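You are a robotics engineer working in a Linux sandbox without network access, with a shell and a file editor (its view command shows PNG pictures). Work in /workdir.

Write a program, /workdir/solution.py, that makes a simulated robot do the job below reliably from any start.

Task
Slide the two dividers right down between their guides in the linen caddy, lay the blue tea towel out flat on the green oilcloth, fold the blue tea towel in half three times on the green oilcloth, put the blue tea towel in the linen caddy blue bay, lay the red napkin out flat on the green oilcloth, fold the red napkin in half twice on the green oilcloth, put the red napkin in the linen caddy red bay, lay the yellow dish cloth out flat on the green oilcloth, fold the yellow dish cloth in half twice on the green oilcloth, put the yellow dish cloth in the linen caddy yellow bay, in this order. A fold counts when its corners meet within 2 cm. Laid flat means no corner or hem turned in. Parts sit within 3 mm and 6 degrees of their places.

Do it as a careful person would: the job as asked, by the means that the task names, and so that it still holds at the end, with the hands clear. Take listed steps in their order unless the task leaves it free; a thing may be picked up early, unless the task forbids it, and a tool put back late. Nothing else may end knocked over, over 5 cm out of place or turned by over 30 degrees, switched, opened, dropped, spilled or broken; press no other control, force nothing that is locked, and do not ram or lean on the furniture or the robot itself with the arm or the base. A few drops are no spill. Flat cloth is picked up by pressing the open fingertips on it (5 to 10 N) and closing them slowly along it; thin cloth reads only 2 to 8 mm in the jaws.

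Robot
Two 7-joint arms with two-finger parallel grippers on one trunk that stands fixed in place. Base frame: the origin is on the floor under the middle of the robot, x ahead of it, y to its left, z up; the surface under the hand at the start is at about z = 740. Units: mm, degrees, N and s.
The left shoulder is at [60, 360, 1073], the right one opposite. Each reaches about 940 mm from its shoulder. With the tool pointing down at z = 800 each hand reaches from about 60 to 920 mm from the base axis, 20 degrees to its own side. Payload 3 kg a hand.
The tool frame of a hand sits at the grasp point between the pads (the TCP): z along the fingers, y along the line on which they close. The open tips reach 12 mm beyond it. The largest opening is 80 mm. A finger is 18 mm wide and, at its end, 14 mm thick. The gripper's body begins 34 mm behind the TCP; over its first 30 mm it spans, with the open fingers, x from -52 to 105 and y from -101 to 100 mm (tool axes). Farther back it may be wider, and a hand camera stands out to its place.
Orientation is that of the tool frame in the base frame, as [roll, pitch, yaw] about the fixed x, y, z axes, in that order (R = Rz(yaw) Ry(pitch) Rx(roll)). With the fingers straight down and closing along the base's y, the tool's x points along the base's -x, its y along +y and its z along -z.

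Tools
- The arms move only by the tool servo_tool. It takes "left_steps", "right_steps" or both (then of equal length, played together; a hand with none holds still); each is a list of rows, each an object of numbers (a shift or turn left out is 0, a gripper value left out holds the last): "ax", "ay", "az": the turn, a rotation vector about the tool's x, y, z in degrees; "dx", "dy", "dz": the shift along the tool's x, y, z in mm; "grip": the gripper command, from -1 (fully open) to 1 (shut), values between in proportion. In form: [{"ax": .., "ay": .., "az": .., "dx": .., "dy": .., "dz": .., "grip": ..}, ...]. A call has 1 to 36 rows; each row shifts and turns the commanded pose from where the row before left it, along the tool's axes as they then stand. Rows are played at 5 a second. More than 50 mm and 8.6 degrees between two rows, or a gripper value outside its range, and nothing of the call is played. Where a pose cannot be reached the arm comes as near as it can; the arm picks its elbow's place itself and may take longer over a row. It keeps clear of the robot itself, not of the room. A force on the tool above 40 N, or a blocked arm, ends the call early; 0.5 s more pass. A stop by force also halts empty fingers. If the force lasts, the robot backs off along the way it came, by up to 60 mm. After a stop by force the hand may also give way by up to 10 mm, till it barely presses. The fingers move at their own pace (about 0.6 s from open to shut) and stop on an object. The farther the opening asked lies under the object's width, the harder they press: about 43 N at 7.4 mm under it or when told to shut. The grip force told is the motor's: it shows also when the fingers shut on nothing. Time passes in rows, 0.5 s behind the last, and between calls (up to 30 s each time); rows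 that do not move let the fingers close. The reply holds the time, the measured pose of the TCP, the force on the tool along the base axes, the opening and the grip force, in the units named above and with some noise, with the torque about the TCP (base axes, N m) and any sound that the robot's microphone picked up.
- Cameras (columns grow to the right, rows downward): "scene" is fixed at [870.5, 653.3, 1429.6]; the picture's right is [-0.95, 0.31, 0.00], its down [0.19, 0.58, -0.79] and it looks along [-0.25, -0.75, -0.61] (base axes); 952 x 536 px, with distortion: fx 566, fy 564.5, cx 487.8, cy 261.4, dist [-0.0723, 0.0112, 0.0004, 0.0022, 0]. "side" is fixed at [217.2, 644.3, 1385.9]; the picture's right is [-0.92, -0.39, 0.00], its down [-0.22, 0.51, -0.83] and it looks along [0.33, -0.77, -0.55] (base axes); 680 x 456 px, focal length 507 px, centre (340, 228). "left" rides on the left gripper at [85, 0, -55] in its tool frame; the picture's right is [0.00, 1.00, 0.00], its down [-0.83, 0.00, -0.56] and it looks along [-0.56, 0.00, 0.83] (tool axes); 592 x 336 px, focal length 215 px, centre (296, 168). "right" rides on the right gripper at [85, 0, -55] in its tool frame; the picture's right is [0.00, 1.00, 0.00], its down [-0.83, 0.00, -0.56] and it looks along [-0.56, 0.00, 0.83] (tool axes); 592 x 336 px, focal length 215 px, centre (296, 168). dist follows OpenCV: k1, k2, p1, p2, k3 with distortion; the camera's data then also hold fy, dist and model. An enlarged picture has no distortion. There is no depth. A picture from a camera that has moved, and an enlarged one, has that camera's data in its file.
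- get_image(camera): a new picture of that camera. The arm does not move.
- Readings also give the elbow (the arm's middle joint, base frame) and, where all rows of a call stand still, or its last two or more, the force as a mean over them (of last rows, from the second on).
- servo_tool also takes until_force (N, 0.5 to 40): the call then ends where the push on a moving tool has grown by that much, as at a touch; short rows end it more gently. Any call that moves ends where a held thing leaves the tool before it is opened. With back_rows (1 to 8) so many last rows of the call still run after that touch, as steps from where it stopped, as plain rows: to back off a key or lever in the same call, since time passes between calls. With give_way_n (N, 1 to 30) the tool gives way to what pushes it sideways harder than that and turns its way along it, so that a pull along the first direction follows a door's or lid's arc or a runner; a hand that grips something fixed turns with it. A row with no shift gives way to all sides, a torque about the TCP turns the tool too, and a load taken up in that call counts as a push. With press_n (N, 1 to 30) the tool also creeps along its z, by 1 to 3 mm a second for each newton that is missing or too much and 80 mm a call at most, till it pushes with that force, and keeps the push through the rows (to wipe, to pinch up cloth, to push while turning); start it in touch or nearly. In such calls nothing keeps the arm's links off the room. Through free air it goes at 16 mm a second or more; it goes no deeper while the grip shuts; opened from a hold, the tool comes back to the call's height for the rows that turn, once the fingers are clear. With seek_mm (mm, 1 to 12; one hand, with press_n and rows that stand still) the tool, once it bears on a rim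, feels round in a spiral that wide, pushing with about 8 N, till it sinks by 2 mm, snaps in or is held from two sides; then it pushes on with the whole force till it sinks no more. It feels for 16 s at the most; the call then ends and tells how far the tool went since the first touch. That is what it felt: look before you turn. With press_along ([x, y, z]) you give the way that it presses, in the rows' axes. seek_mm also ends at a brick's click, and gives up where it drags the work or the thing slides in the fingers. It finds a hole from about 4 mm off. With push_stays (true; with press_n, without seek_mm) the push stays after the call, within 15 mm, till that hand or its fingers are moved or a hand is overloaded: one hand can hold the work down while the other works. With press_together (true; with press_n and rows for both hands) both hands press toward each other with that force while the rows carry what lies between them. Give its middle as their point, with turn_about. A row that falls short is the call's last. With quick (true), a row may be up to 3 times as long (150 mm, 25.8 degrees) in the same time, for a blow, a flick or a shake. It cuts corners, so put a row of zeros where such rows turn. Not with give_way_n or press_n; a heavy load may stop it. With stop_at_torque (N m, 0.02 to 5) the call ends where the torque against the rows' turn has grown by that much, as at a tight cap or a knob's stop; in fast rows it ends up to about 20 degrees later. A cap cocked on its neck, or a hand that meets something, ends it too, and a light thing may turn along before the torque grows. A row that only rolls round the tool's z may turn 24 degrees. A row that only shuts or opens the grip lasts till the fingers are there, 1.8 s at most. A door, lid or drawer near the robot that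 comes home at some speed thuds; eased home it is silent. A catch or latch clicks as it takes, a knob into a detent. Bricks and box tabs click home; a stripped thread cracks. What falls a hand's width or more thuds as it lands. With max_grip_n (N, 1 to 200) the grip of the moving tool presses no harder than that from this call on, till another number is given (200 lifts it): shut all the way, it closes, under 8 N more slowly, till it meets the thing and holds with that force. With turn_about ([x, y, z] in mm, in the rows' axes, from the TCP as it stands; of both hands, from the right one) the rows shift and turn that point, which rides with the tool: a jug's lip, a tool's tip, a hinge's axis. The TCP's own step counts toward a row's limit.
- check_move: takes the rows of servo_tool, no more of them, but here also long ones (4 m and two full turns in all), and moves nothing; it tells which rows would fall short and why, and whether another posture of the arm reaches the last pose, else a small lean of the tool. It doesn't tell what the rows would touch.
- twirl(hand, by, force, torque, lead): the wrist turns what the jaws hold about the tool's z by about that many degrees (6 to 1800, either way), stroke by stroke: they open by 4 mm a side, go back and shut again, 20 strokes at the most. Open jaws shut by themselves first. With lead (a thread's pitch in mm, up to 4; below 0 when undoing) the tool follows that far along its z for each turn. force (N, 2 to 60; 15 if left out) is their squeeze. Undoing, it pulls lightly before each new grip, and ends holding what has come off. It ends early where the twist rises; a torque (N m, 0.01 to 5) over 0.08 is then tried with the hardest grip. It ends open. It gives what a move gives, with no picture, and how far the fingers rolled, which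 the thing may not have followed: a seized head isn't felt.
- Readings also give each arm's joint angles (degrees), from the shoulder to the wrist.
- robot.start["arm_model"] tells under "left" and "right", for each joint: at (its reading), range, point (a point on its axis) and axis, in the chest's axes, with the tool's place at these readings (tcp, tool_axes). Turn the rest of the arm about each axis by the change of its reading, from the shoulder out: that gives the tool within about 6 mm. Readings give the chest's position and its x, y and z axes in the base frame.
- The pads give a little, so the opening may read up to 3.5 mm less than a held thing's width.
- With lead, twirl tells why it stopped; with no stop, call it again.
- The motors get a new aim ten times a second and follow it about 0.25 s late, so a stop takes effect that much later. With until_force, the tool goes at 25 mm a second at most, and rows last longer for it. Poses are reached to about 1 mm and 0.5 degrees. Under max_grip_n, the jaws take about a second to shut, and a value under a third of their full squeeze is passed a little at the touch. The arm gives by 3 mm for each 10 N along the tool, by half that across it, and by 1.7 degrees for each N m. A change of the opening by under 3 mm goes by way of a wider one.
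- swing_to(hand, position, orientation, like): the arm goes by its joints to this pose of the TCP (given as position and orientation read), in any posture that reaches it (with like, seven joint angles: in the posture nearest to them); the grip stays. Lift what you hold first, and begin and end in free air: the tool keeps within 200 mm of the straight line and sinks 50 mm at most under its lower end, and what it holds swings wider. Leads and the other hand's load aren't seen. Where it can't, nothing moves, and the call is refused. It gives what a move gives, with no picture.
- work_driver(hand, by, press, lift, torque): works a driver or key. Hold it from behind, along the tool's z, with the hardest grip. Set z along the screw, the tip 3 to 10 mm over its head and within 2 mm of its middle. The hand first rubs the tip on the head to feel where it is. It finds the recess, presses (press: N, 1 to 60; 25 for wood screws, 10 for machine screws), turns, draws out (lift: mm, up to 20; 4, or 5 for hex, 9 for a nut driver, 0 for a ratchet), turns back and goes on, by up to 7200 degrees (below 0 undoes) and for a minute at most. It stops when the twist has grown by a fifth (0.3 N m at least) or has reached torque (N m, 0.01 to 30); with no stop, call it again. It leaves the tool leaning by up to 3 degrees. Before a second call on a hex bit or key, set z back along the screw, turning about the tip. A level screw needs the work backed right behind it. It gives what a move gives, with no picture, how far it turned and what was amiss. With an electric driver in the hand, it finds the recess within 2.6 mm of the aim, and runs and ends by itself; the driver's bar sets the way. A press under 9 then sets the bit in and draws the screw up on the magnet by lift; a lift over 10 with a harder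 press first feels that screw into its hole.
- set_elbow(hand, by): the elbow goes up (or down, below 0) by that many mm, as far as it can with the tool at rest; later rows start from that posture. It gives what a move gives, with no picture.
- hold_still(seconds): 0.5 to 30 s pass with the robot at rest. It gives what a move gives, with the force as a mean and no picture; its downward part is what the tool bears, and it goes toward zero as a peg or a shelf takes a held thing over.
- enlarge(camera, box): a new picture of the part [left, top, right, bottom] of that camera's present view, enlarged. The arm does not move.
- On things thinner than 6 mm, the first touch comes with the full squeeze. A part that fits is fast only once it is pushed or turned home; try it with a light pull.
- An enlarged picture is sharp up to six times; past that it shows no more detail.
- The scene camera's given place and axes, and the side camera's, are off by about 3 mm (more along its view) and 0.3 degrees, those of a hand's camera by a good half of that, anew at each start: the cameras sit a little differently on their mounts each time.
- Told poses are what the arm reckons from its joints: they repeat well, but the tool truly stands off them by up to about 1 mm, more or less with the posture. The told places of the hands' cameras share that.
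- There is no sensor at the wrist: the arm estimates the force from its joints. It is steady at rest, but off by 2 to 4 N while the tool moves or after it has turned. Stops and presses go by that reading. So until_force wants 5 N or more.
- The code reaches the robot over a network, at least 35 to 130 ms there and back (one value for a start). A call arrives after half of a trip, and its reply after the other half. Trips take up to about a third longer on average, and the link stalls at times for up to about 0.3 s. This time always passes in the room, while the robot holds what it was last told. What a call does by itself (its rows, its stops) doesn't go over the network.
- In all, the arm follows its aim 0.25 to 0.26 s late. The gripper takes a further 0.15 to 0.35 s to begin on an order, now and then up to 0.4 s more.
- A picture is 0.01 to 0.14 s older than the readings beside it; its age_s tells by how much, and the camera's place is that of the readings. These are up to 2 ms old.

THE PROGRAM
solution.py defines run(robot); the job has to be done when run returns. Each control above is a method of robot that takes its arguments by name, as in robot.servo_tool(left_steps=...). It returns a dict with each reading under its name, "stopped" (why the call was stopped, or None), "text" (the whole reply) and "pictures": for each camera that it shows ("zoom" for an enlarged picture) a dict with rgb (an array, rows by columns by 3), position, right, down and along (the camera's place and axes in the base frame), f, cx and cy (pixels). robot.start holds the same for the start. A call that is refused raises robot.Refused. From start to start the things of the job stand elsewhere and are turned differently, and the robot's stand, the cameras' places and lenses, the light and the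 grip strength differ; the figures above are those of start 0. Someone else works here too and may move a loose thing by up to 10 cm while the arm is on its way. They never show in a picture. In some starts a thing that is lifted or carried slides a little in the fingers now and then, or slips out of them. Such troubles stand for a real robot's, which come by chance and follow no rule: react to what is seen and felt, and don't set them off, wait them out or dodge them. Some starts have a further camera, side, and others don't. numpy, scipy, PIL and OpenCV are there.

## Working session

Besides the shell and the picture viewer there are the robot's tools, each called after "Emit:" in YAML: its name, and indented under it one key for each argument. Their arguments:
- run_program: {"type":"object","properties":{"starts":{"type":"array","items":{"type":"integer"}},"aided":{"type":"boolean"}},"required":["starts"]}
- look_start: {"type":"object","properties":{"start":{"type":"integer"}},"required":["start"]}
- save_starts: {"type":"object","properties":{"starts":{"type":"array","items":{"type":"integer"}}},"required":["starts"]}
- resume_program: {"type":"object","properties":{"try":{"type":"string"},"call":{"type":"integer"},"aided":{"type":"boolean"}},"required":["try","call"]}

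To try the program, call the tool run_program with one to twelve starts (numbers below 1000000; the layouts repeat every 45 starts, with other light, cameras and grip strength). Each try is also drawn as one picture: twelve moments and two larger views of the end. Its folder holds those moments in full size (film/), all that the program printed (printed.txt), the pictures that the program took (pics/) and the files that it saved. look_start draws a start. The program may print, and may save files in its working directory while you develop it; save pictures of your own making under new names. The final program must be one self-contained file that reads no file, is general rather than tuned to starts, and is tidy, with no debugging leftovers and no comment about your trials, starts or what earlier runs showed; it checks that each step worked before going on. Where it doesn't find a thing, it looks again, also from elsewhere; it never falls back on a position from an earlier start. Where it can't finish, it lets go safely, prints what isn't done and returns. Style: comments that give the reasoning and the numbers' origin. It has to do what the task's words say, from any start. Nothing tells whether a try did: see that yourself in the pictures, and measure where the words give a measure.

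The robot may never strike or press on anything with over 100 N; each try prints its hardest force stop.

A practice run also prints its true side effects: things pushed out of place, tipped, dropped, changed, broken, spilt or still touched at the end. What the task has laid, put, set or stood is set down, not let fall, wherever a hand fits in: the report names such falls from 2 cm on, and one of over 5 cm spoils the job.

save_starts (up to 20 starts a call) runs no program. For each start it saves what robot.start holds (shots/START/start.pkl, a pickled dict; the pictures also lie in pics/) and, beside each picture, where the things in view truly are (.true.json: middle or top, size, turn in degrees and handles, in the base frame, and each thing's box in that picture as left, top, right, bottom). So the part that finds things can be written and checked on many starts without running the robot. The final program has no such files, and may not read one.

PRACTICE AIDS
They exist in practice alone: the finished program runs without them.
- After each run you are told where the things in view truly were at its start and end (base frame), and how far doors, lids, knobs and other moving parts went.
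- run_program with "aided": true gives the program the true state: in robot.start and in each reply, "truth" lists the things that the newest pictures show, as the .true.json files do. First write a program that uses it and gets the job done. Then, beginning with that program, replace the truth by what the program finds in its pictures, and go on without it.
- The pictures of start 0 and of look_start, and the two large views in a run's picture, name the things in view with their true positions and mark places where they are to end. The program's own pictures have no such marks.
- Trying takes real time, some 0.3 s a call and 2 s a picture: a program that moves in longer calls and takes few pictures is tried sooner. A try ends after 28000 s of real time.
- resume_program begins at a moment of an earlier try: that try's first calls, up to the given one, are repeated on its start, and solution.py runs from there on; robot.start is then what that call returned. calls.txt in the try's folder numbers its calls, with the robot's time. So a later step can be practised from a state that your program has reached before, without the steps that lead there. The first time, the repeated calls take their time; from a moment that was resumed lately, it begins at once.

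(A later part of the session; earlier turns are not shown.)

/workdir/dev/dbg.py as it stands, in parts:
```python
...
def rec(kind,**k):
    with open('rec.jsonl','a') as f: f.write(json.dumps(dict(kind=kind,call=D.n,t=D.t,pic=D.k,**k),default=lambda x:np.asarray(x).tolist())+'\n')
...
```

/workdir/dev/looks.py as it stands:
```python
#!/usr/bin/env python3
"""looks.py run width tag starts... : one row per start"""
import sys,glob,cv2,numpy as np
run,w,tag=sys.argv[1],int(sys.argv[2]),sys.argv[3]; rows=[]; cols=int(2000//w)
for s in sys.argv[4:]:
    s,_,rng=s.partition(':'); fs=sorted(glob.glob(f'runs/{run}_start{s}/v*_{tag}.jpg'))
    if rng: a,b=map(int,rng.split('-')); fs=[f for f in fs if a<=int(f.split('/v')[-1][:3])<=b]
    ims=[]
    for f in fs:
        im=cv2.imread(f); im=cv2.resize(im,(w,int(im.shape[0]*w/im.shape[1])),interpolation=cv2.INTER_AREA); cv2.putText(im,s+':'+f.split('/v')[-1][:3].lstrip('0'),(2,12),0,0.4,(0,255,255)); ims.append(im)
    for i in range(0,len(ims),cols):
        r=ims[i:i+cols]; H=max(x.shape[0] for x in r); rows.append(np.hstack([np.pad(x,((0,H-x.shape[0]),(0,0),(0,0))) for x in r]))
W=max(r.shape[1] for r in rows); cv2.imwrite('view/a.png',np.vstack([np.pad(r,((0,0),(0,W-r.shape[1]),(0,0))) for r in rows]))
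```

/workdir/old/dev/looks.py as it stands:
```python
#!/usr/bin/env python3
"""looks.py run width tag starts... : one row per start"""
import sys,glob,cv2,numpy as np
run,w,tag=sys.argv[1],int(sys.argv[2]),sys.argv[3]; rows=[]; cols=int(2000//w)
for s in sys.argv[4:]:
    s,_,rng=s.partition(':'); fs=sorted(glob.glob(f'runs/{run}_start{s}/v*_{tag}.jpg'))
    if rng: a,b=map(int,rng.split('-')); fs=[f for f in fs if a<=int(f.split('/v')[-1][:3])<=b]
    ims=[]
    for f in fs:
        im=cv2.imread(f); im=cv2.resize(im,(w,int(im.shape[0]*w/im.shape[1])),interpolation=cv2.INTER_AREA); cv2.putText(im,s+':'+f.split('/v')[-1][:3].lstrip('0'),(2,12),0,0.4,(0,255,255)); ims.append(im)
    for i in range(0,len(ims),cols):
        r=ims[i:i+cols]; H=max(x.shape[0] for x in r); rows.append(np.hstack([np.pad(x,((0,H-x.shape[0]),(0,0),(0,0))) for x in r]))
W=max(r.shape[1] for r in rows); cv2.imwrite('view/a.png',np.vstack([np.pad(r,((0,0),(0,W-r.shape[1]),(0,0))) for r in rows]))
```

View /workdir/view/b.png

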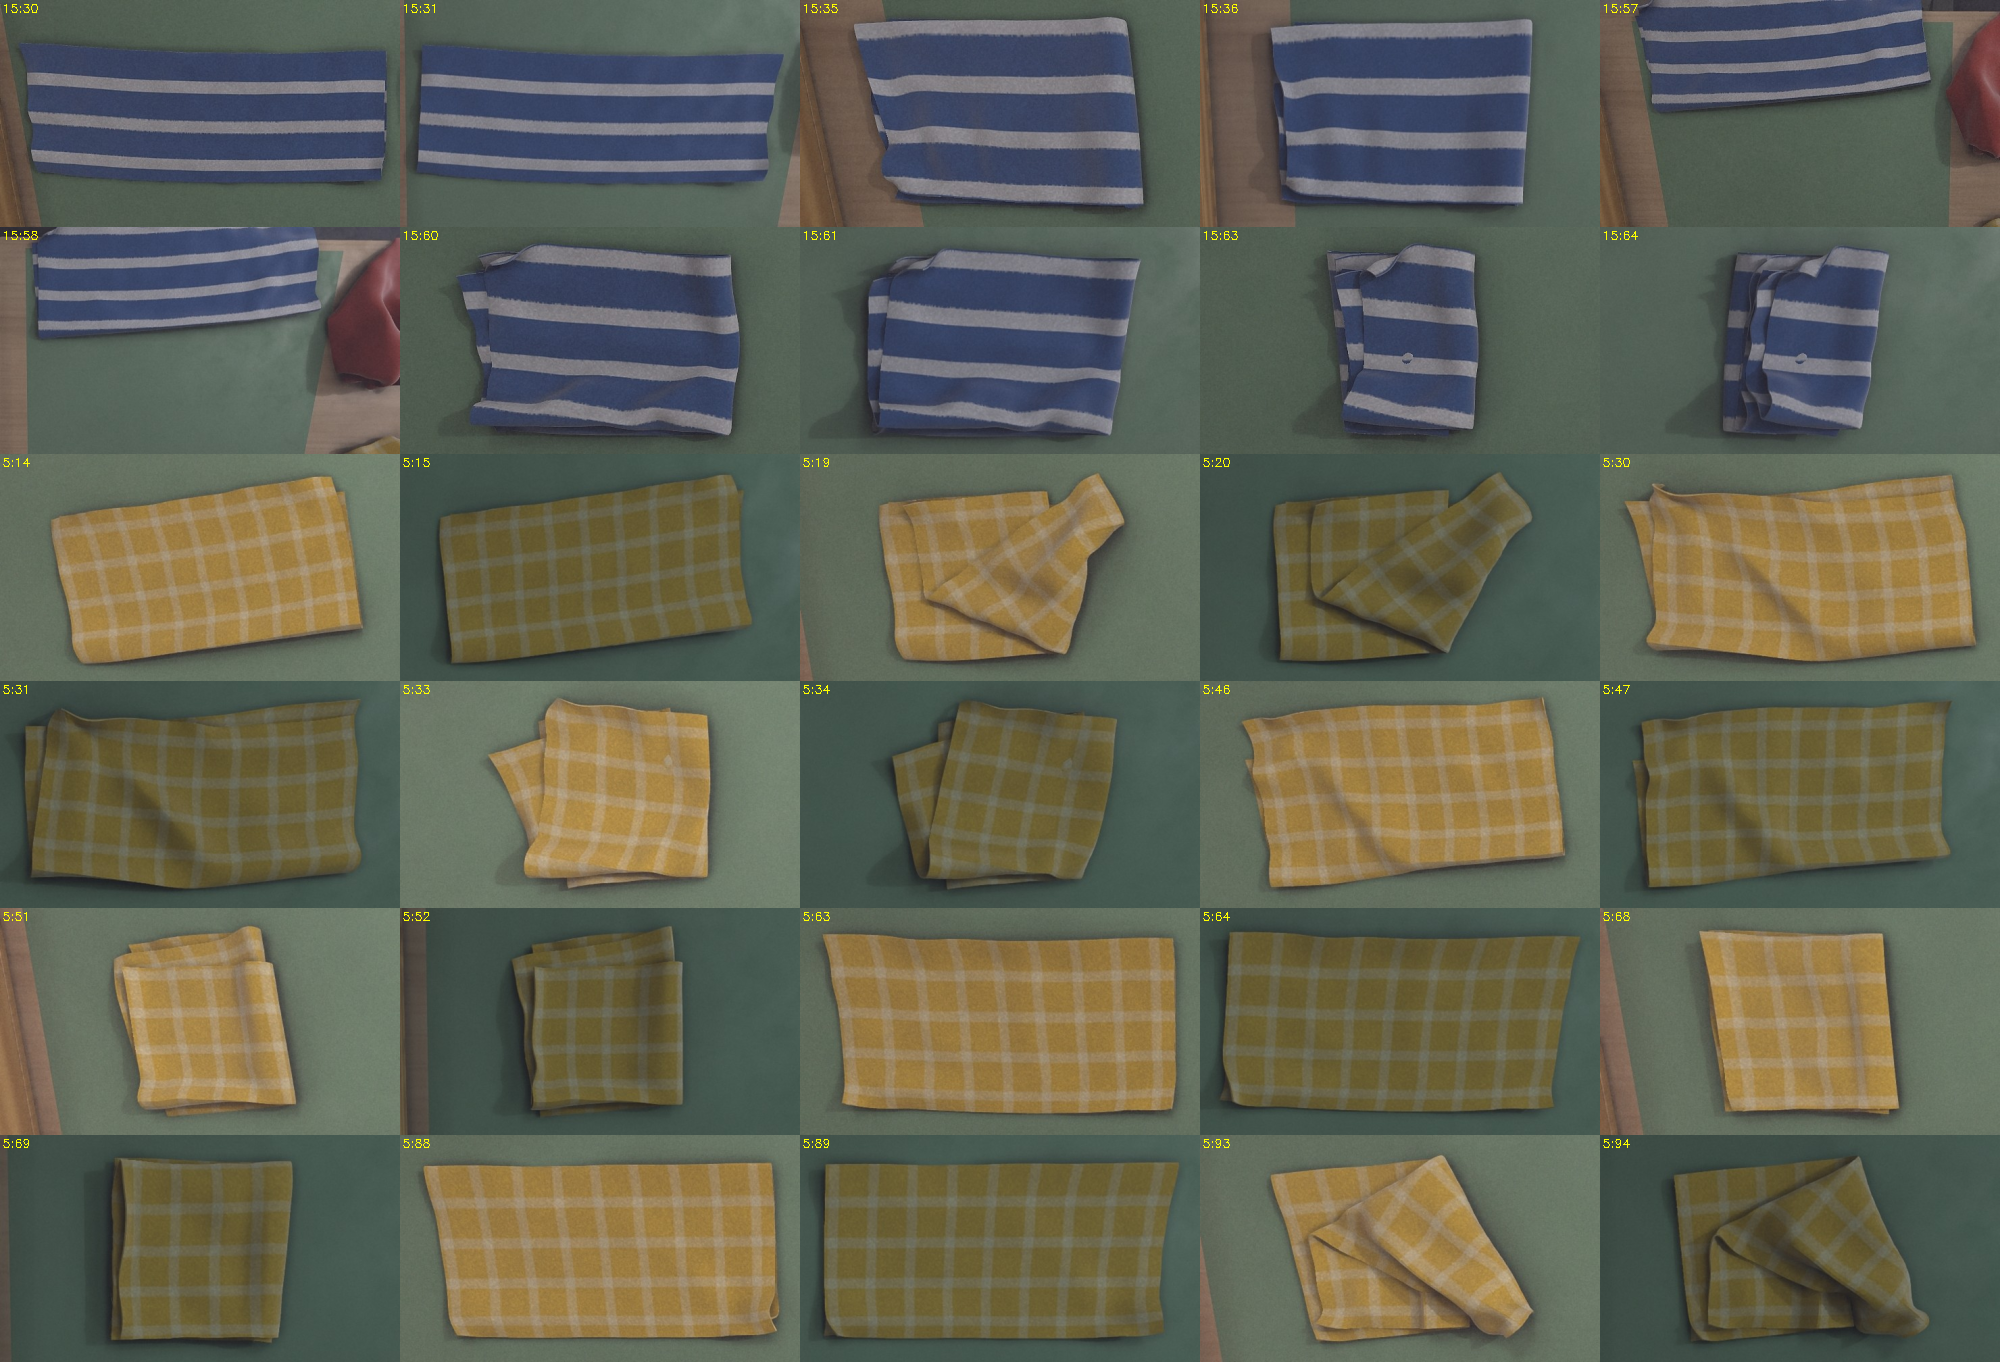

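View /workdir/view/a.png

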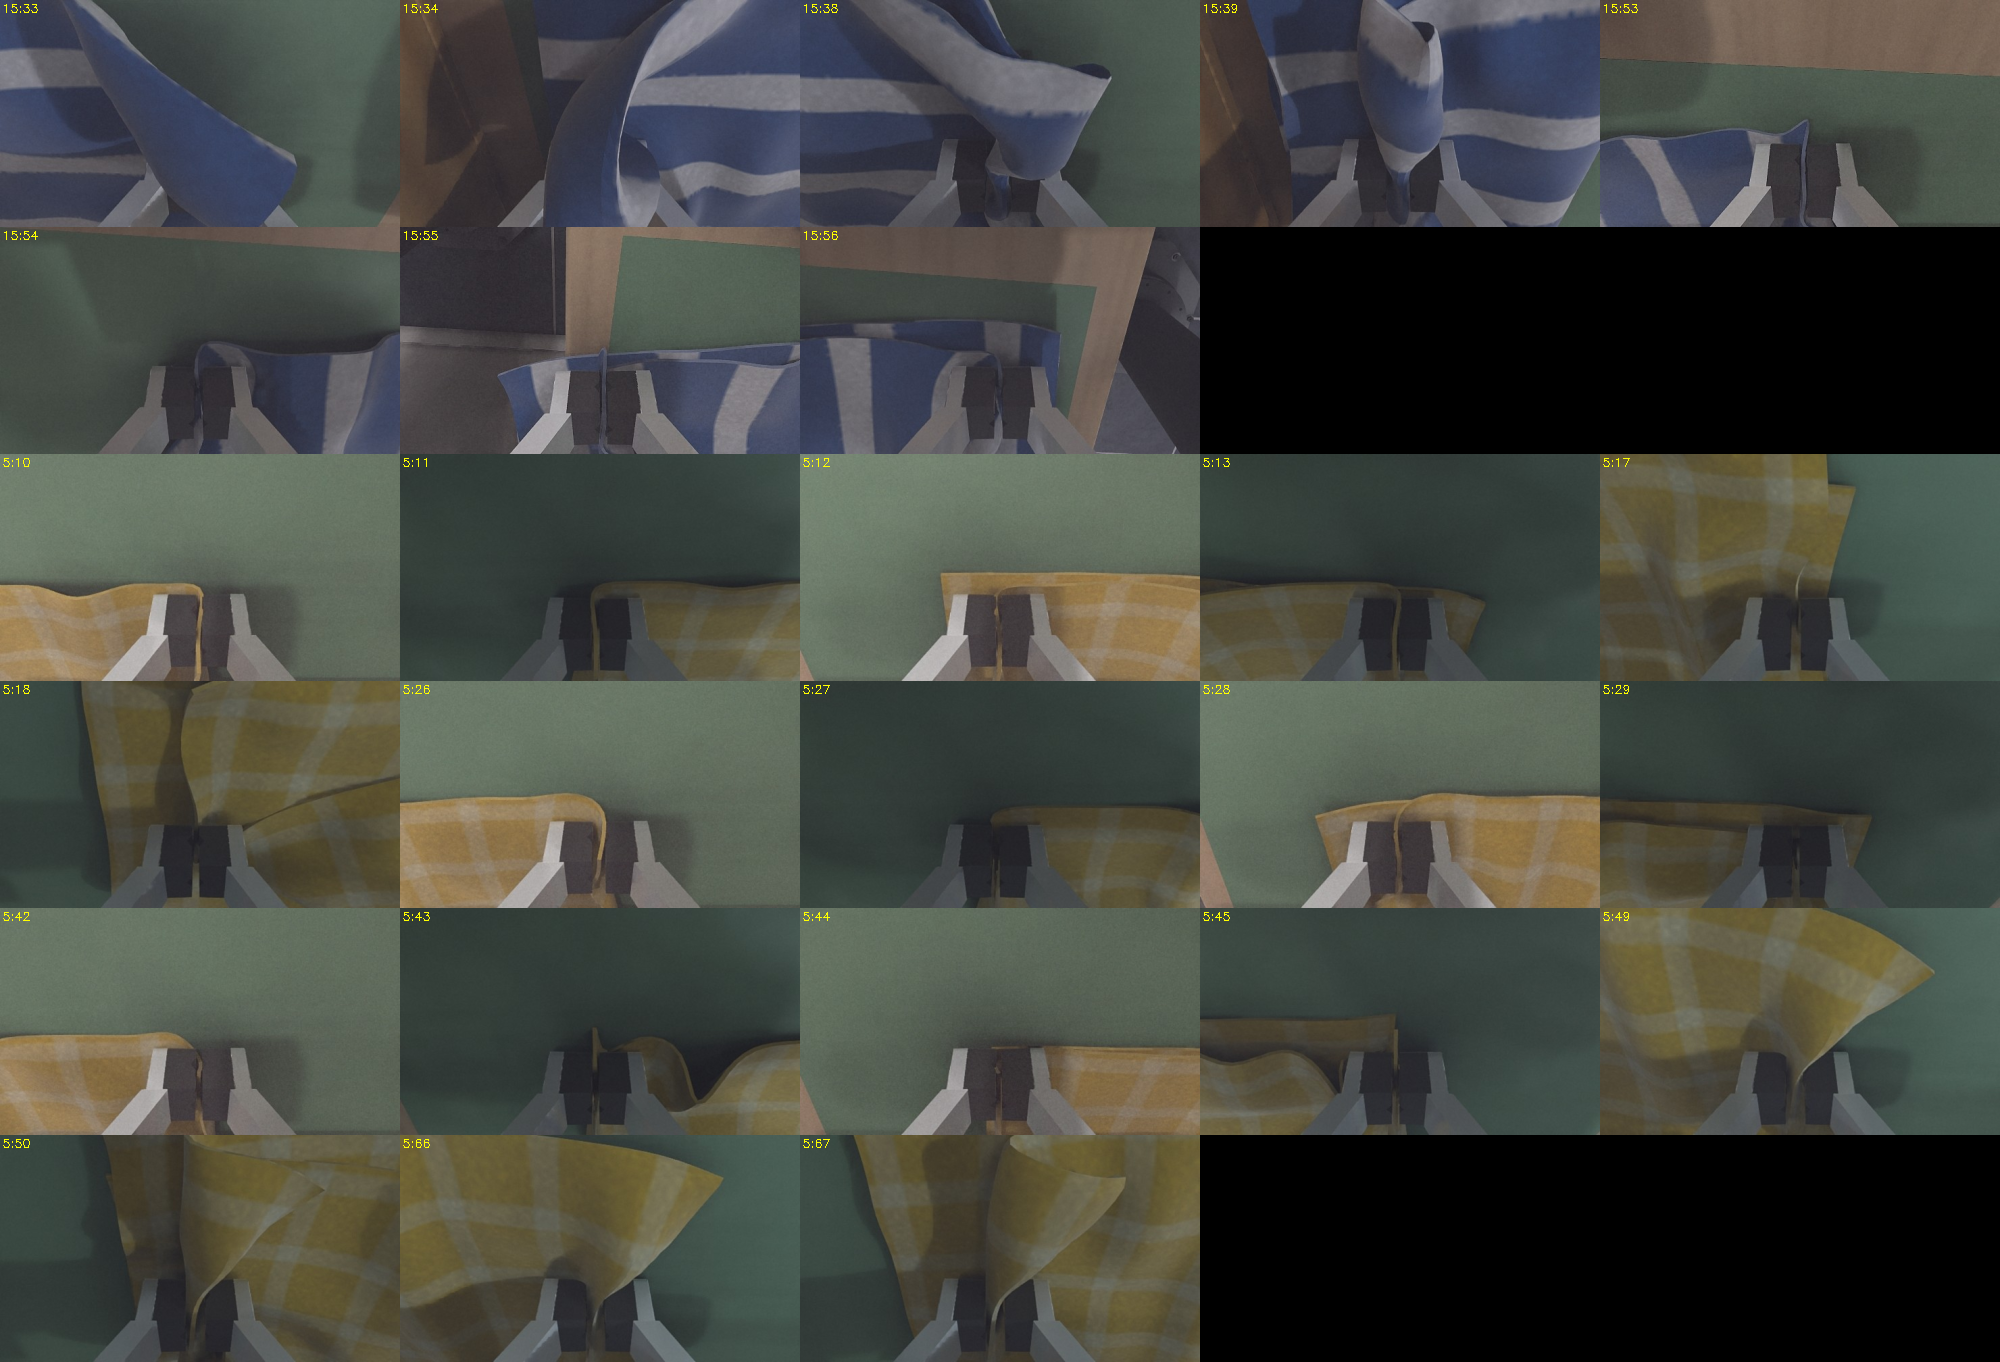

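```bash
cd /workdir && python3 dev/looks.py 020 285 look 37:23-41 20:45-56 && cp view/a.png view/b.png && python3 dev/looks.py 020 285 look 29:4-31
```

```text
(no output)
```

View /workdir/view/b.png

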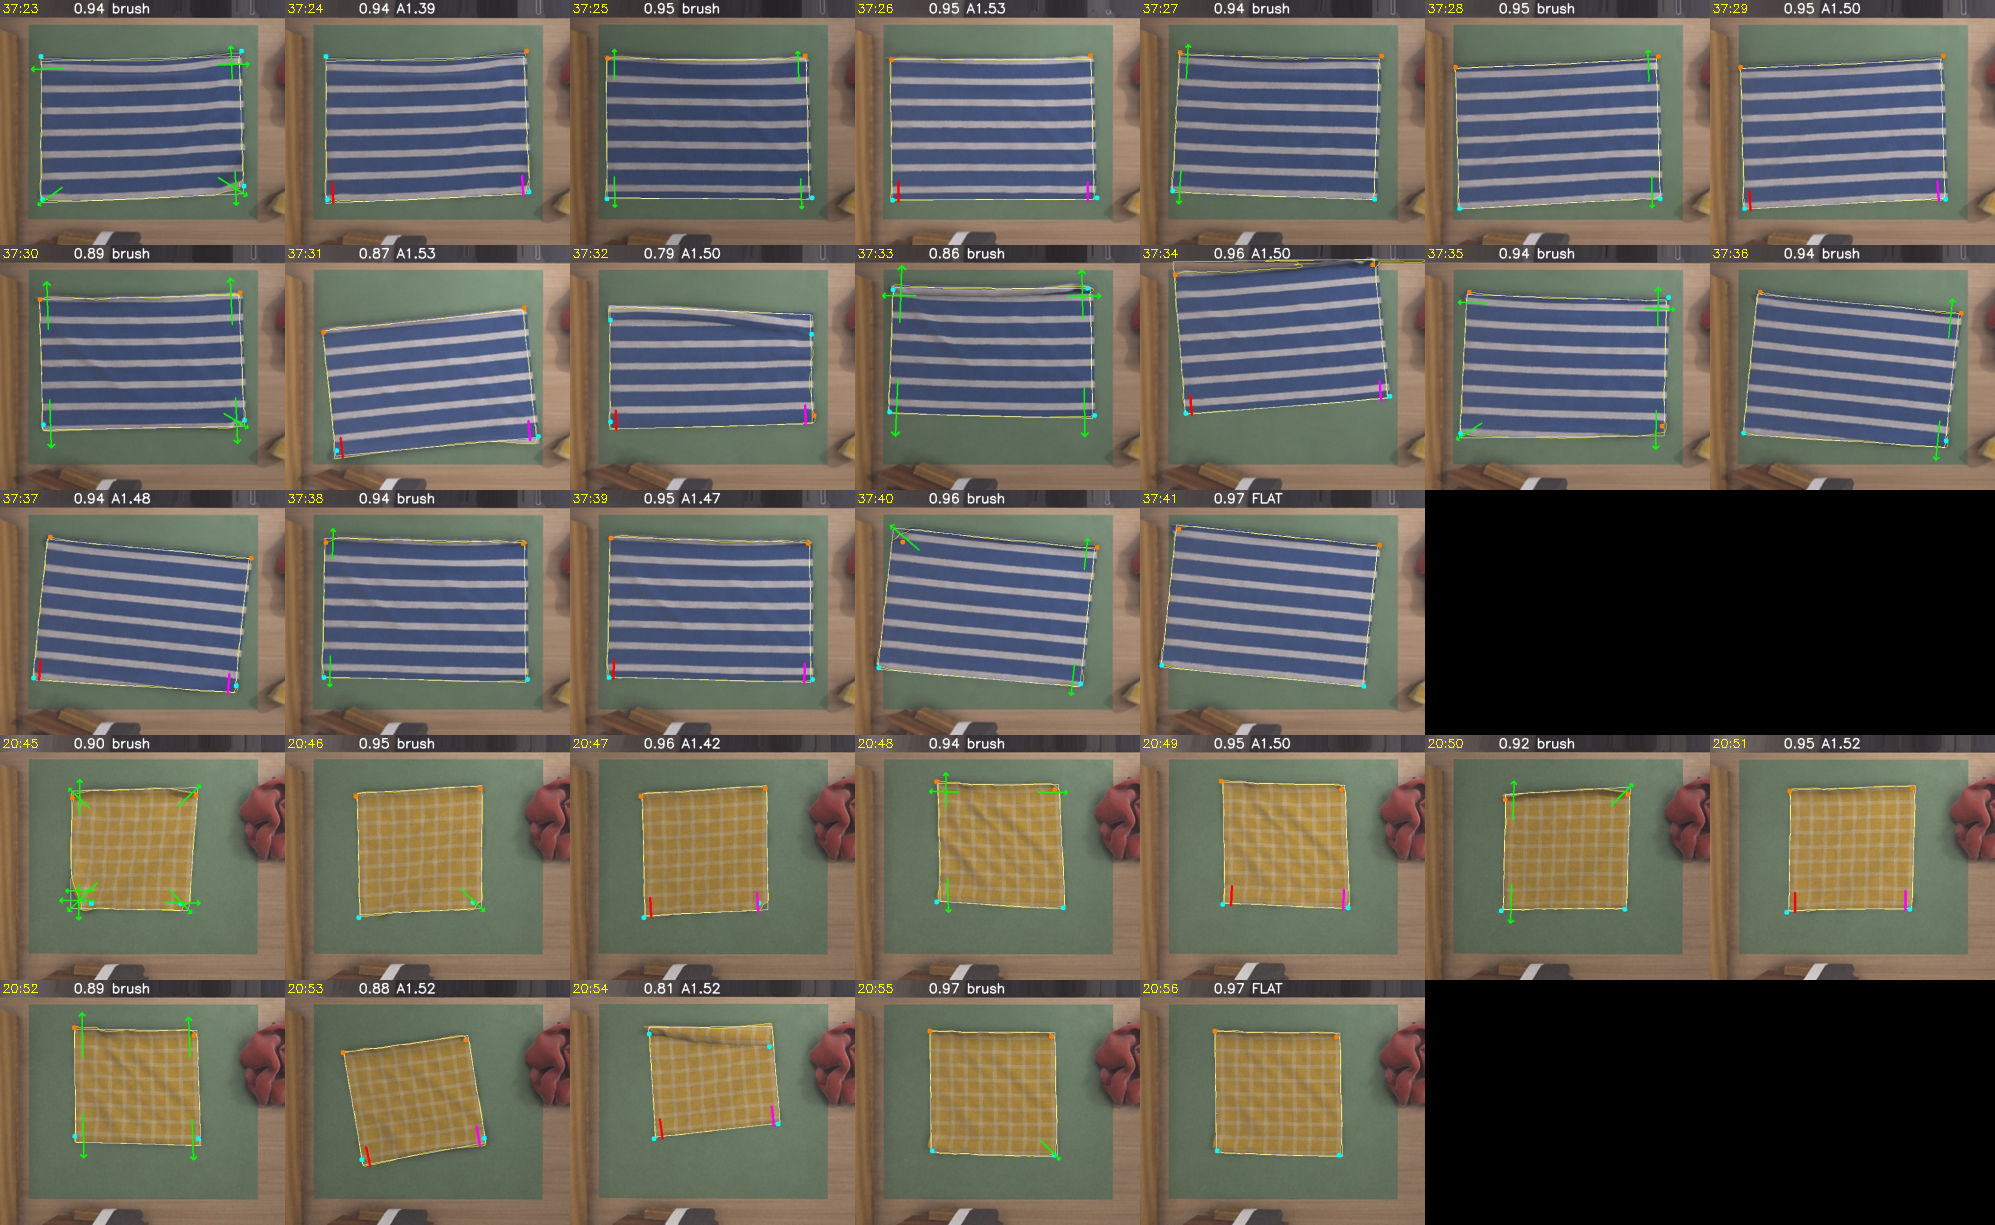

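View /workdir/view/a.png

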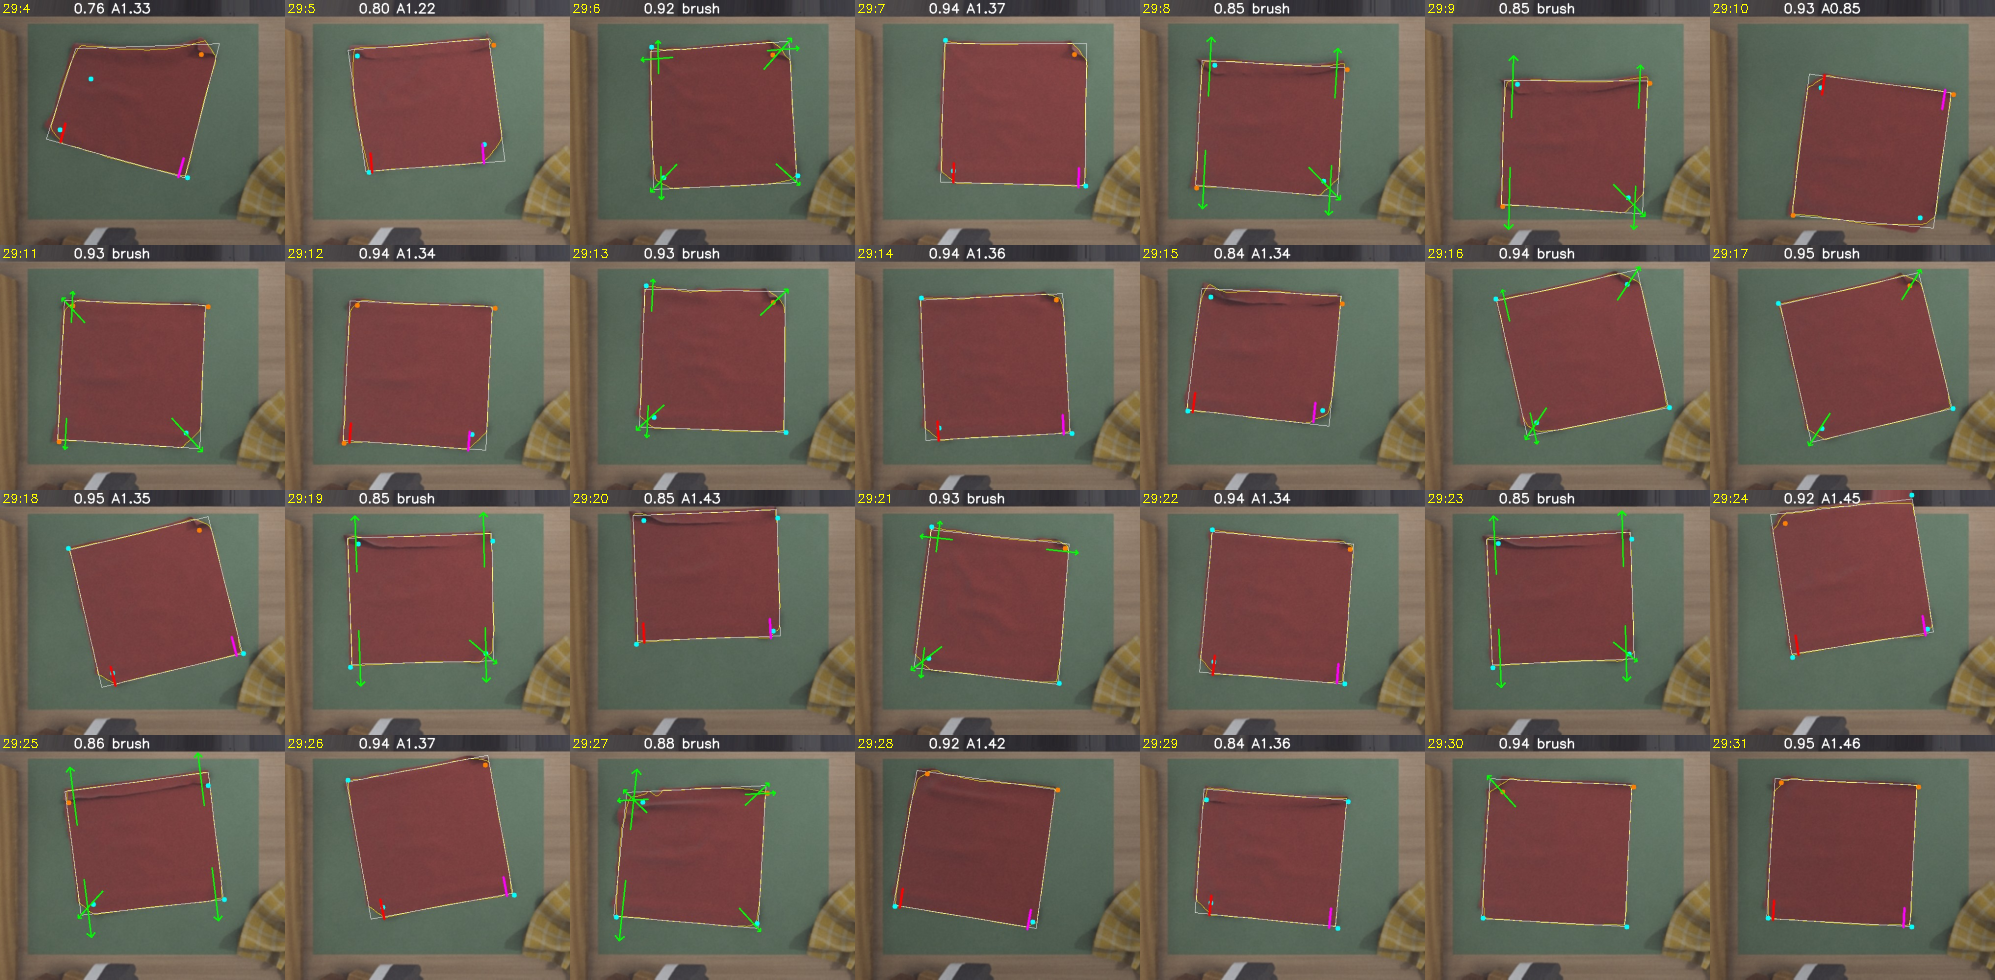

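```bash
cd /workdir && cat > dev/an23.py <<'E'
import json,sys,glob,re,numpy as np
np.set_printoptions(precision=0,suppress=True,linewidth=200)
run=sys.argv[1]; rows=[]
I=lambda a:str(np.round(a).astype(int).tolist()).replace(' ','')
for d in sorted(glob.glob(f'runs/{run}_start*'),key=lambda s:int(s.split('start')[1])):
    for r in map(json.loads,open(d+'/rec.jsonl')):
        if r['kind']=='fold' and r['layers']<4:
            o=r['opt']; u=np.array(o['d']); v=np.array([-u[1],u[0]]); B=np.array(r['before']); A=np.array(r['after'])
            if o['act'][0]=='M': u=-u
            T=np.array([[*u,0],[*v,0],[0,0,1]]); pad=np.mean(np.reshape(o['pad'],(-1,2)),0); z=np.r_[pad,740]
            b=(B-z)@T.T; a=(A-z)@T.T; order=np.argsort(b[:,0]); 
            s=f"{o['act']} {d.split('start')[1]}:{r['pic']} {r['name'][0]} "+' '.join(f"{k[0:2]}{o[k]}" for k in('bite','short','arc','release') if k in o)+f" before {I(b[order])}"
            if 'laid' in o: s+=f" laid {I(((np.array(o['laid'])-z)@T.T)[order][:2])}"
            rows.append(s+f" after {I(a[order])} l1 {I(r['l1'])}")
print('\n'.join(sorted(rows)))
E
python3 dev/an23.py 020; cat > dev/an24.py <<'E'
import json,sys,glob,collections,numpy as np
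run=sys.argv[1]; S={'blue':(414,293),'red':(290,290),'yellow':(254,254)}; T=collections.defaultdict(list)
for d in glob.glob(f'runs/{run}_start*'):
    R=[json.loads(l) for l in open(d+'/rec.jsonl')]; prev=None
    for i,r in enumerate(R):
        if r['kind']!='look': continue
        F=R[i+1] if i+1<len(R) and R[i+1]['kind']=='frame' else None; o=r['opt']
        if F and prev and prev['share']>0.92 and o.get('act','').startswith('A1') and 'trouble' not in o:
            c=np.array(r['truth']['own_corners']); K=np.array(F['corners']); idx=[np.linalg.norm(c[:,:2]-k,axis=1).argmin() for k in K]; c=c[idx]
            far=np.linalg.norm(c[:2,:2]-K[:2],axis=1).max(); near=np.linalg.norm(c[2:,:2]-K[2:],axis=1).max(); short=S[r['name']][1]-min(F['lengths'][1],F['lengths'][3])
            for k in('low','pace','release'): T[r['name'],k,o[k]].append((far,near,short,c[2:,2].max()-740))
        prev=r
for k in sorted(T): a=np.array(T[k]); print(k,len(a),'far>14: %.2f near>14: %.2f short>14: %.2f medshort %.0f z %.0f'%(*(a[:,:3]>14).mean(0),np.median(a[:,2]),np.median(a[:,3])))
E
python3 dev/an24.py 020; grep -n "look" runs/020_start29/log.txt | sed -n 5,9p | cut -c1-150
```

```text
M1 15:31 b  before [[-119,198,1],[-101,-213,1],[170,218,1],[192,-196,1]] after [[117,207,2],[116,-199,19],[119,212,4],[126,-202,16]] l1 [417,146,414,150]
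M1 20:33 y  before [[-69,-124,15],[-66,126,16],[176,138,11],[181,-118,1]] after [[106,-128,1],[77,122,1],[106,132,15],[108,-122,1]] l1 [256,128,260,129]
M1 37:18 b  before [[-92,-204,10],[-48,200,14],[187,-238,1],[231,168,17]] after [[132,-188,2],[71,222,1],[132,-190,9],[73,212,22]] l1 [416,145,412,146]
M1 3:38 b  before [[-77,-212,8],[-64,197,1],[213,-232,8],[229,184,1]] after [[88,-202,21],[130,197,5],[82,-215,28],[133,192,3]] l1 [410,150,416,145]
M1 3:70 b  before [[-84,-200,1],[-82,205,6],[204,-214,1],[204,194,12]] after [[81,-213,15],[120,187,1],[74,-208,23],[128,178,14]] l1 [396,153,413,128]
M1 5:64 y  before [[-59,-117,1],[-54,129,6],[192,-123,11],[195,122,16]] after [[109,-121,7],[104,131,1],[108,-122,13],[103,123,21]] l1 [254,129,258,127]
M1 5:89 y  before [[-52,-120,1],[-52,122,13],[198,120,10],[199,-133,1]] after [[99,-117,14],[112,131,4],[111,122,14],[108,-125,16]] l1 [256,131,260,128]
M2 15:61 b  before [[-98,232,-25],[-95,232,-23],[283,204,24],[307,203,4]] after [[167,70,19],[177,62,7],[150,62,32],[185,55,20]] l1 [207,146,217,153]
M2 20:36 y  before [[-75,-33,1],[-70,-35,1],[174,-4,1],[185,-33,15]] after [[123,-44,1],[76,-66,11],[84,-36,3],[87,-53,30]] l1 [168,126,132,144]
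M2 3:19 b  before [[-122,161,2],[-114,176,3],[291,180,3],[292,168,5]] after [[173,-24,4],[162,26,1],[155,84,6],[233,-91,9]] l1 [202,154,222,219]
M2 3:73 b  before [[-124,1,15],[-119,8,23],[267,-46,14],[276,-38,1]] after [[99,24,1],[186,-34,5],[183,-50,15],[241,69,1]] l1 [211,157,225,151]
M2 5:34 y  before [[-64,140,9],[-63,130,6],[160,136,1],[185,122,10]] after [[94,54,1],[85,48,1],[78,70,1],[130,30,10]] l1 [132,127,178,147]
P1 15:58 b bi38 sh22 ar0.65 re1 before [[-273,-200,15],[-266,210,9],[16,-196,2],[17,207,14]] laid [[2,-197,20],[-10,195,3]] after [[35,-191,-25],[38,191,24],[35,-188,-23],[39,215,4]] l1 [420,112,415,151]
P1 18:13 b bi38 sh22 ar0.65 re1 before [[-267,219,5],[-266,-192,5],[15,-197,16],[19,216,14]] laid [[-1,210,3],[1,-180,17]] after [[47,205,20],[44,-178,11],[48,-197,9],[59,213,7]] l1 [423,150,407,149]
P1 20:13 y bi26 sh10 ar0.65 re1 before [[-248,-115,1],[-238,142,1],[3,131,16],[4,-125,12]] laid [[1,-117,2],[10,122,2]] after [[54,-111,22],[21,125,4],[-3,130,11],[59,-117,5]] l1 [259,123,258,124]
P1 20:63 y bi38 sh22 ar0.9 re1 before [[-228,-129,1],[-222,120,1],[14,-120,15],[23,128,11]] laid [[1,-123,4],[1,129,6]] after [[15,-126,15],[27,125,18],[16,-121,14],[39,127,11]] l1 [260,126,256,123]
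P1 23:13 y bi38 sh22 ar0.65 re1 before [[-234,129,3],[-231,-126,2],[18,123,13],[24,-126,1]] laid [[2,117,5],[1,-124,7]] after [[29,117,14],[29,-124,9],[29,125,5],[33,-126,1]] l1 [259,125,251,125]
P1 23:55 y bi26 sh22 ar0.9 re2 before [[-233,-127,1],[-231,131,8],[21,-128,8],[23,119,1]] laid [[-14,-100,2],[1,121,15]] after [[28,-101,14],[59,120,8],[67,-125,8],[56,123,1]] l1 [264,131,248,126]
P1 3:16 b bi38 sh10 ar0.65 re1 before [[-279,213,9],[-278,-194,10],[3,-201,14],[6,213,14]] laid [[1,196,15],[2,-193,17]] after [[28,207,3],[27,-198,3],[12,-206,2],[16,208,5]] l1 [416,146,414,148]
P1 5:15 y bi38 sh22 ar0.65 re2 before [[-231,-124,13],[-226,128,7],[21,-126,11],[25,122,2]] laid [[3,-119,29],[1,117,28]] after [[39,-119,1],[37,127,1],[25,-130,3],[39,119,2]] l1 [260,129,259,128]
P1 5:31 y bi38 sh10 ar0.9 re1 before [[-241,-123,9],[-240,129,10],[7,-125,11],[13,126,11]] laid [[2,-119,19],[0,112,18]] after [[2,-126,6],[36,94,1],[10,-128,9],[26,121,10]] l1 [257,135,253,120]
P1 5:47 y bi26 sh10 ar0.9 re1 before [[-247,-114,1],[-239,134,1],[5,-124,9],[14,129,1]] laid [[1,-122,14],[1,132,3]] after [[0,-120,13],[12,128,7],[-10,-120,1],[-16,137,1]] l1 [257,123,252,145]
P2 15:36 b bi38 sh10 ar0.65 re2 before [[-405,52,16],[-401,42,19],[4,65,2],[9,68,4]] laid [[5,54,40],[7,38,36]] after [[32,68,10],[30,55,8],[16,68,1],[22,70,2]] l1 [205,149,214,147]
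P2 18:18 b bi26 sh10 ar0.9 re1 before [[-394,-103,9],[-375,-97,11],[7,-65,20],[16,-77,7]] laid [[11,-54,5],[-28,-16,3]] after [[51,-63,6],[12,-17,3],[59,-79,12],[65,-77,7]] l1 [188,156,197,147]
P2 20:18 y bi26 sh10 ar0.9 re1 before [[-244,-56,5],[-237,-52,22],[2,-68,4],[11,-46,11]] laid [[11,-33,28],[8,-64,10]] after [[18,-47,18],[8,-67,12],[13,-72,5],[22,-43,11]] l1 [124,126,128,137]
P2 20:68 y bi26 sh22 ar0.65 re1 before [[-231,-62,15],[-226,-62,14],[20,-50,18],[23,-62,11]] laid [[-3,-25,24],[-143,-38,1]] after [[66,-26,3],[-119,-16,1],[45,-63,18],[48,-75,12]] l1 [174,108,197,133]
P2 23:60 y bi38 sh10 ar0.65 re2 before [[-240,-78,8],[-216,-39,14],[5,-68,8],[8,-65,1]] laid [[-46,-105,-2],[-1,-28,24]] after [[-22,-102,0],[44,-39,5],[52,-75,5],[51,-75,1]] l1 [123,198,183,124]
P2 3:43 b bi38 sh10 ar0.9 re1 before [[-404,56,28],[-390,61,21],[6,70,3],[11,67,5]] laid [[-8,45,52],[-22,43,32]] after [[60,62,6],[44,61,22],[12,75,3],[16,69,3]] l1 [221,149,209,145]
P2 5:20 y bi26 sh22 ar0.9 re2 before [[-237,-55,3],[-227,-68,1],[11,-65,2],[19,-63,1]] laid [[-154,-63,3],[0,-58,16]] after [[-151,-68,1],[0,-57,16],[21,-68,2],[29,-65,1]] l1 [133,156,214,128]
P2 5:52 y bi26 sh10 ar0.9 re2 before [[-240,-52,1],[-240,-62,13],[7,-65,7],[16,-37,1]] laid [[-18,-45,8],[-30,-51,22]] after [[32,-51,16],[48,-61,1],[31,-70,4],[32,-43,1]] l1 [124,144,130,140]
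P2 5:69 y bi38 sh22 ar0.65 re2 before [[-230,62,13],[-229,63,7],[15,57,21],[23,58,1]] laid [[-17,55,34],[-19,49,32]] after [[43,64,12],[37,63,13],[44,61,10],[45,58,1]] l1 [127,127,129,131]
P2 5:94 y bi26 sh10 ar0.65 re1 before [[-246,64,16],[-238,55,14],[1,61,14],[10,62,4]] laid [[10,47,20],[-134,55,1]] after [[13,50,18],[-127,53,1],[17,62,13],[25,64,2]] l1 [182,142,133,127]
('blue', 'low', 4) 8 far>14: 0.25 near>14: 0.00 short>14: 0.38 medshort 8 z 14
('blue', 'low', 6) 14 far>14: 0.07 near>14: 0.43 short>14: 0.14 medshort 8 z 13
('blue', 'pace', 1.8) 14 far>14: 0.00 near>14: 0.36 short>14: 0.07 medshort 8 z 14
('blue', 'pace', 2.8) 8 far>14: 0.38 near>14: 0.12 short>14: 0.50 medshort 14 z 12
('blue', 'release', 0) 4 far>14: 0.00 near>14: 0.50 short>14: 0.25 medshort 7 z 17
('blue', 'release', 1) 10 far>14: 0.20 near>14: 0.20 short>14: 0.20 medshort 9 z 12
('blue', 'release', 2) 8 far>14: 0.12 near>14: 0.25 short>14: 0.25 medshort 8 z 12
('red', 'low', 4) 14 far>14: 0.64 near>14: 0.86 short>14: 0.64 medshort 22 z 16
('red', 'low', 6) 12 far>14: 0.83 near>14: 0.83 short>14: 0.83 medshort 35 z 13
('red', 'pace', 1.8) 10 far>14: 0.80 near>14: 0.90 short>14: 0.70 medshort 31 z 14
('red', 'pace', 2.8) 16 far>14: 0.69 near>14: 0.81 short>14: 0.75 medshort 33 z 14
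('red', 'release', 0) 7 far>14: 0.71 near>14: 1.00 short>14: 1.00 medshort 36 z 16
('red', 'release', 1) 9 far>14: 0.78 near>14: 0.78 short>14: 0.78 medshort 34 z 11
('red', 'release', 2) 10 far>14: 0.70 near>14: 0.80 short>14: 0.50 medshort 18 z 14
('yellow', 'low', 4) 5 far>14: 0.20 near>14: 0.20 short>14: 0.40 medshort 11 z 16
('yellow', 'low', 6) 12 far>14: 0.33 near>14: 0.25 short>14: 0.17 medshort 2 z 13
('yellow', 'pace', 1.8) 7 far>14: 0.29 near>14: 0.29 short>14: 0.29 medshort 2 z 12
('yellow', 'pace', 2.8) 10 far>14: 0.30 near>14: 0.20 short>14: 0.20 medshort 6 z 15
('yellow', 'release', 0) 3 far>14: 0.00 near>14: 0.33 short>14: 0.33 medshort 11 z 16
('yellow', 'release', 1) 8 far>14: 0.25 near>14: 0.38 short>14: 0.25 medshort 1 z 14
('yellow', 'release', 2) 6 far>14: 0.50 near>14: 0.00 short>14: 0.17 medshort 6 z 13
12:[50 t=82 r=141] look 4 0.76 own [[431,-149,742],[535,-212,741],[633,48,741],[381,76,763]] open 0.79 top 763.0
17:[69 t=114 r=190] look 5 0.80 own [[622,-163,744],[384,-187,742],[362,91,753],[565,72,741]] open 0.84 top 759.0
20:[81 t=135 r=225] look 6 0.92 own [[366,-168,741],[633,-143,741],[629,130,741],[382,79,753]] open 0.95 top 756.0
21:[91 t=160 r=247] look 7 0.94 own [[352,-150,741],[619,-134,741],[650,136,741],[381,113,765]] open 0.98 top 765.0
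24:[103 t=181 r=279] look 8 0.85 own [[654,-219,752],[403,-182,744],[412,88,752],[640,40,741]] open 0.88 top 757.0
```

```bash
cd /workdir && for s in 5 15 3 20; do grep -B1 -E "fold P" runs/020_start$s/log.txt >/dev/null; awk '/pinch/{p=$0} /fold P/{print p, $4,$5,$6}' runs/020_start$s/log.txt | cut -c1-120; done; echo; grep -h pinch runs/020_start29/log.txt | tail -8;  grep -h pinch runs/020_start37/log.txt | tail -5; grep -h "TROUBLE" -B2 runs/020_start15/log.txt runs/020_start18/log.txt | grep -v "not found" | cut -c1-220 | head -30
```

```text
[106 t=192 r=290] pinch ['l z2.9>2.5 g2.2', 'r z2.5>2.0 g2.6'] fold P 1
[121 t=208 r=314] pinch ['r z9.2>3.0 g8.5'] fold P 2
[166 t=283 r=439] pinch ['l z5.4>3.6 g4.4', 'r z4.6>2.0 g2.6'] fold P 1
[250 t=423 r=649] pinch ['l z3.5>3.0 g2.2', 'r z4.6>1.9 g2.2'] fold P 1
[270 t=446 r=681] pinch ['r z3.7>1.7 g6.3'] fold P 2
[375 t=622 r=937] pinch ['r z3.5>2.0 g6.3'] fold P 2
[575 t=989 r=1491] pinch ['r z7.4>5.0 g4.1'] fold P 2
[325 t=584 r=912] pinch ['r z3.5>2.1 g3.2'] fold P 2
[473 t=846 r=1370] pinch ['l z2.1>1.8 g2.6', 'r z3.8>3.6 g3.0'] fold P 1
[94 t=150 r=230] pinch ['l z2.6>2.1 g3.1', 'r z3.4>2.8 g2.7'] fold P 1
[268 t=458 r=722] pinch ['r z8.8>4.4 g3.5'] fold P 2
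[534 t=938 r=1604] pinch ['r z8.6>1.9 g2.3'] fold P 4
[86 t=150 r=219] pinch ['l z1.4>2.0 g2.9'] fold P 1
[102 t=168 r=245] pinch ['r z6.1>3.1 g3.2'] fold P 2
[465 t=834 r=1172] pinch ['l z4.6>2.0 g2.9', 'r z3.1>2.1 g2.9'] fold P 1
[486 t=859 r=1212] pinch ['r z3.2>2.5 g2.5'] fold P 2

[337 t=646 r=874] pinch ['r z3.2>3.3 g2.7']
[353 t=675 r=915] pinch ['l z1.8>1.8 g10.6', 'r z5.9>3.6 g2.3']
[358 t=684 r=928] pinch ['l z1.9>2.0 g11.2']
[389 t=750 r=1008] pinch ['l z2.4>1.9 g2.5', 'r z4.1>3.2 g3.0']
[411 t=795 r=1065] pinch ['l z2.3>1.8 g2.5', 'r z5.2>3.4 g2.7']
[432 t=838 r=1120] pinch ['l z2.4>2.2 g2.1', 'r z3.8>3.8 g2.5']
[446 t=862 r=1158] pinch ['l z2.3>1.7 g11.2', 'r z5.1>2.2 g2.7']
[451 t=869 r=1170] pinch ['l z1.9>1.7 g3.0']
[480 t=847 r=1162] pinch ['l z3.9>1.9 g3.9', 'r z7.2>3.4 g0.0']
[484 t=854 r=1175] pinch ['r z2.9>3.1 g10.8']
[504 t=888 r=1223] pinch ['l z1.9>1.7 g2.7', 'r z5.2>3.4 g9.0']
[509 t=896 r=1237] pinch ['r z6.7>3.2 g2.7']
[529 t=942 r=1300] TROUBLE fold pinch missed
[75 t=124 r=209] pinch ['l z5.7>1.9 g1.0', 'r z4.1>1.6 g2.8']
[78 t=131 r=220] taut [0.8, 2.8] 409
[78 t=131 r=220] TROUBLE the cloth slipped out
--
[132 t=233 r=409] look 11 0.58 own [[540,-339,754],[487,-165,759],[431,49,759],[651,-140,760]] open 0.58 top 771.0
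[133 t=236 r=411] STOP servo_tool row 10 (right hand): the force on the tool passed its limit at 83 N  [636, -150, 789] [32, 64, 16, 61, -18, 57, -56] [538, -332, 794] [17, 22, -10, 136, -35, 29, -51]
[133 t=236 r=411] TROUBLE stopped in row 10 (right hand): the force on the tool passed its limit at 83 N (the readings are from after the stop); the commanded pose is now the measured one
--
[343 t=608 r=964] pinch ['r z3.3>3.0 g8.4']
[347 t=614 r=980] STOP servo_tool row 7 (right hand): the force on the tool passed its limit at 61 N  [596, 288, 1137] [9, 12, -2, 90, 3, 100, 6] [533, -364, 771] [2, 24, -2, 141, -1, 15, -3]
[347 t=614 r=980] TROUBLE stopped in row 7 (right hand): the force on the tool passed its limit at 61 N (the readings are from after the stop); the commanded pose is now the measured one
--
[355 t=627 r=1002] pinch ['l z10.8>11.6 g8.0']
[360 t=636 r=1026] pinch ['l z7.7>8.2 g8.0']
[360 t=636 r=1026] TROUBLE the arms would meet
--
[101 t=177 r=275] pinch ['r z6.4>2.3 g3.5']
[106 t=184 r=291] STOP servo_tool row 5 (right hand): the force on the tool passed its limit at 42 N  [550, 290, 1136] [2, 4, 5, 102, 3, 98, 7] [415, -358, 774] [-9, 15, 4, 161, -25, 4, 18]
[106 t=184 r=291] TROUBLE stopped in row 5 (right hand): the force on the tool passed its limit at 42 N (the readings are from after the stop); the commanded pose is now the measured one
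--
[111 t=189 r=298] look 22 0.11 own [[334,-367,748],[404,-330,743],[349,-364,747],[336,-373,745]] open 0.15 top 782.0
[115 t=196 r=311] pinch ['l z6.5>6.2 g2.5']
[115 t=196 r=311] TROUBLE the arms would meet
[119 t=203 r=324] look 23 0.11 own [[324,-386,747],[388,-341,743],[337,-381,747],[326,-391,744]] open 0.16 top 792.0
[131 t=214 r=334] look 23 0.11 own [[324,-386,747],[388,-341,743],[337,-381,747],[326,-391,744]] open 0.16 top 792.0
[143 t=227 r=343] look 23 0.11 own [[324,-386,747],[388,-341,743],[337,-381,747],[326,-391,744]] open 0.16 top 792.0
[155 t=240 r=352] look 23 0.11 own [[324,-386,747],[388,-341,743],[337,-381,747],[326,-391,744]] open 0.16 top 792.0
[167 t=252 r=361] look 23 0.11 own [[324,-386,747],[388,-341,743],[337,-381,747],[326,-391,744]] open 0.16 top 792.0
[179 t=266 r=371] look 23 0.11 own [[324,-386,747],[388,-341,743],[337,-381,747],[326,-391,744]] open 0.16 top 792.0
[191 t=279 r=380] look 23 0.11 own [[324,-386,747],[388,-341,743],[337,-381,747],[326,-391,744]] open 0.16 top 792.0
```

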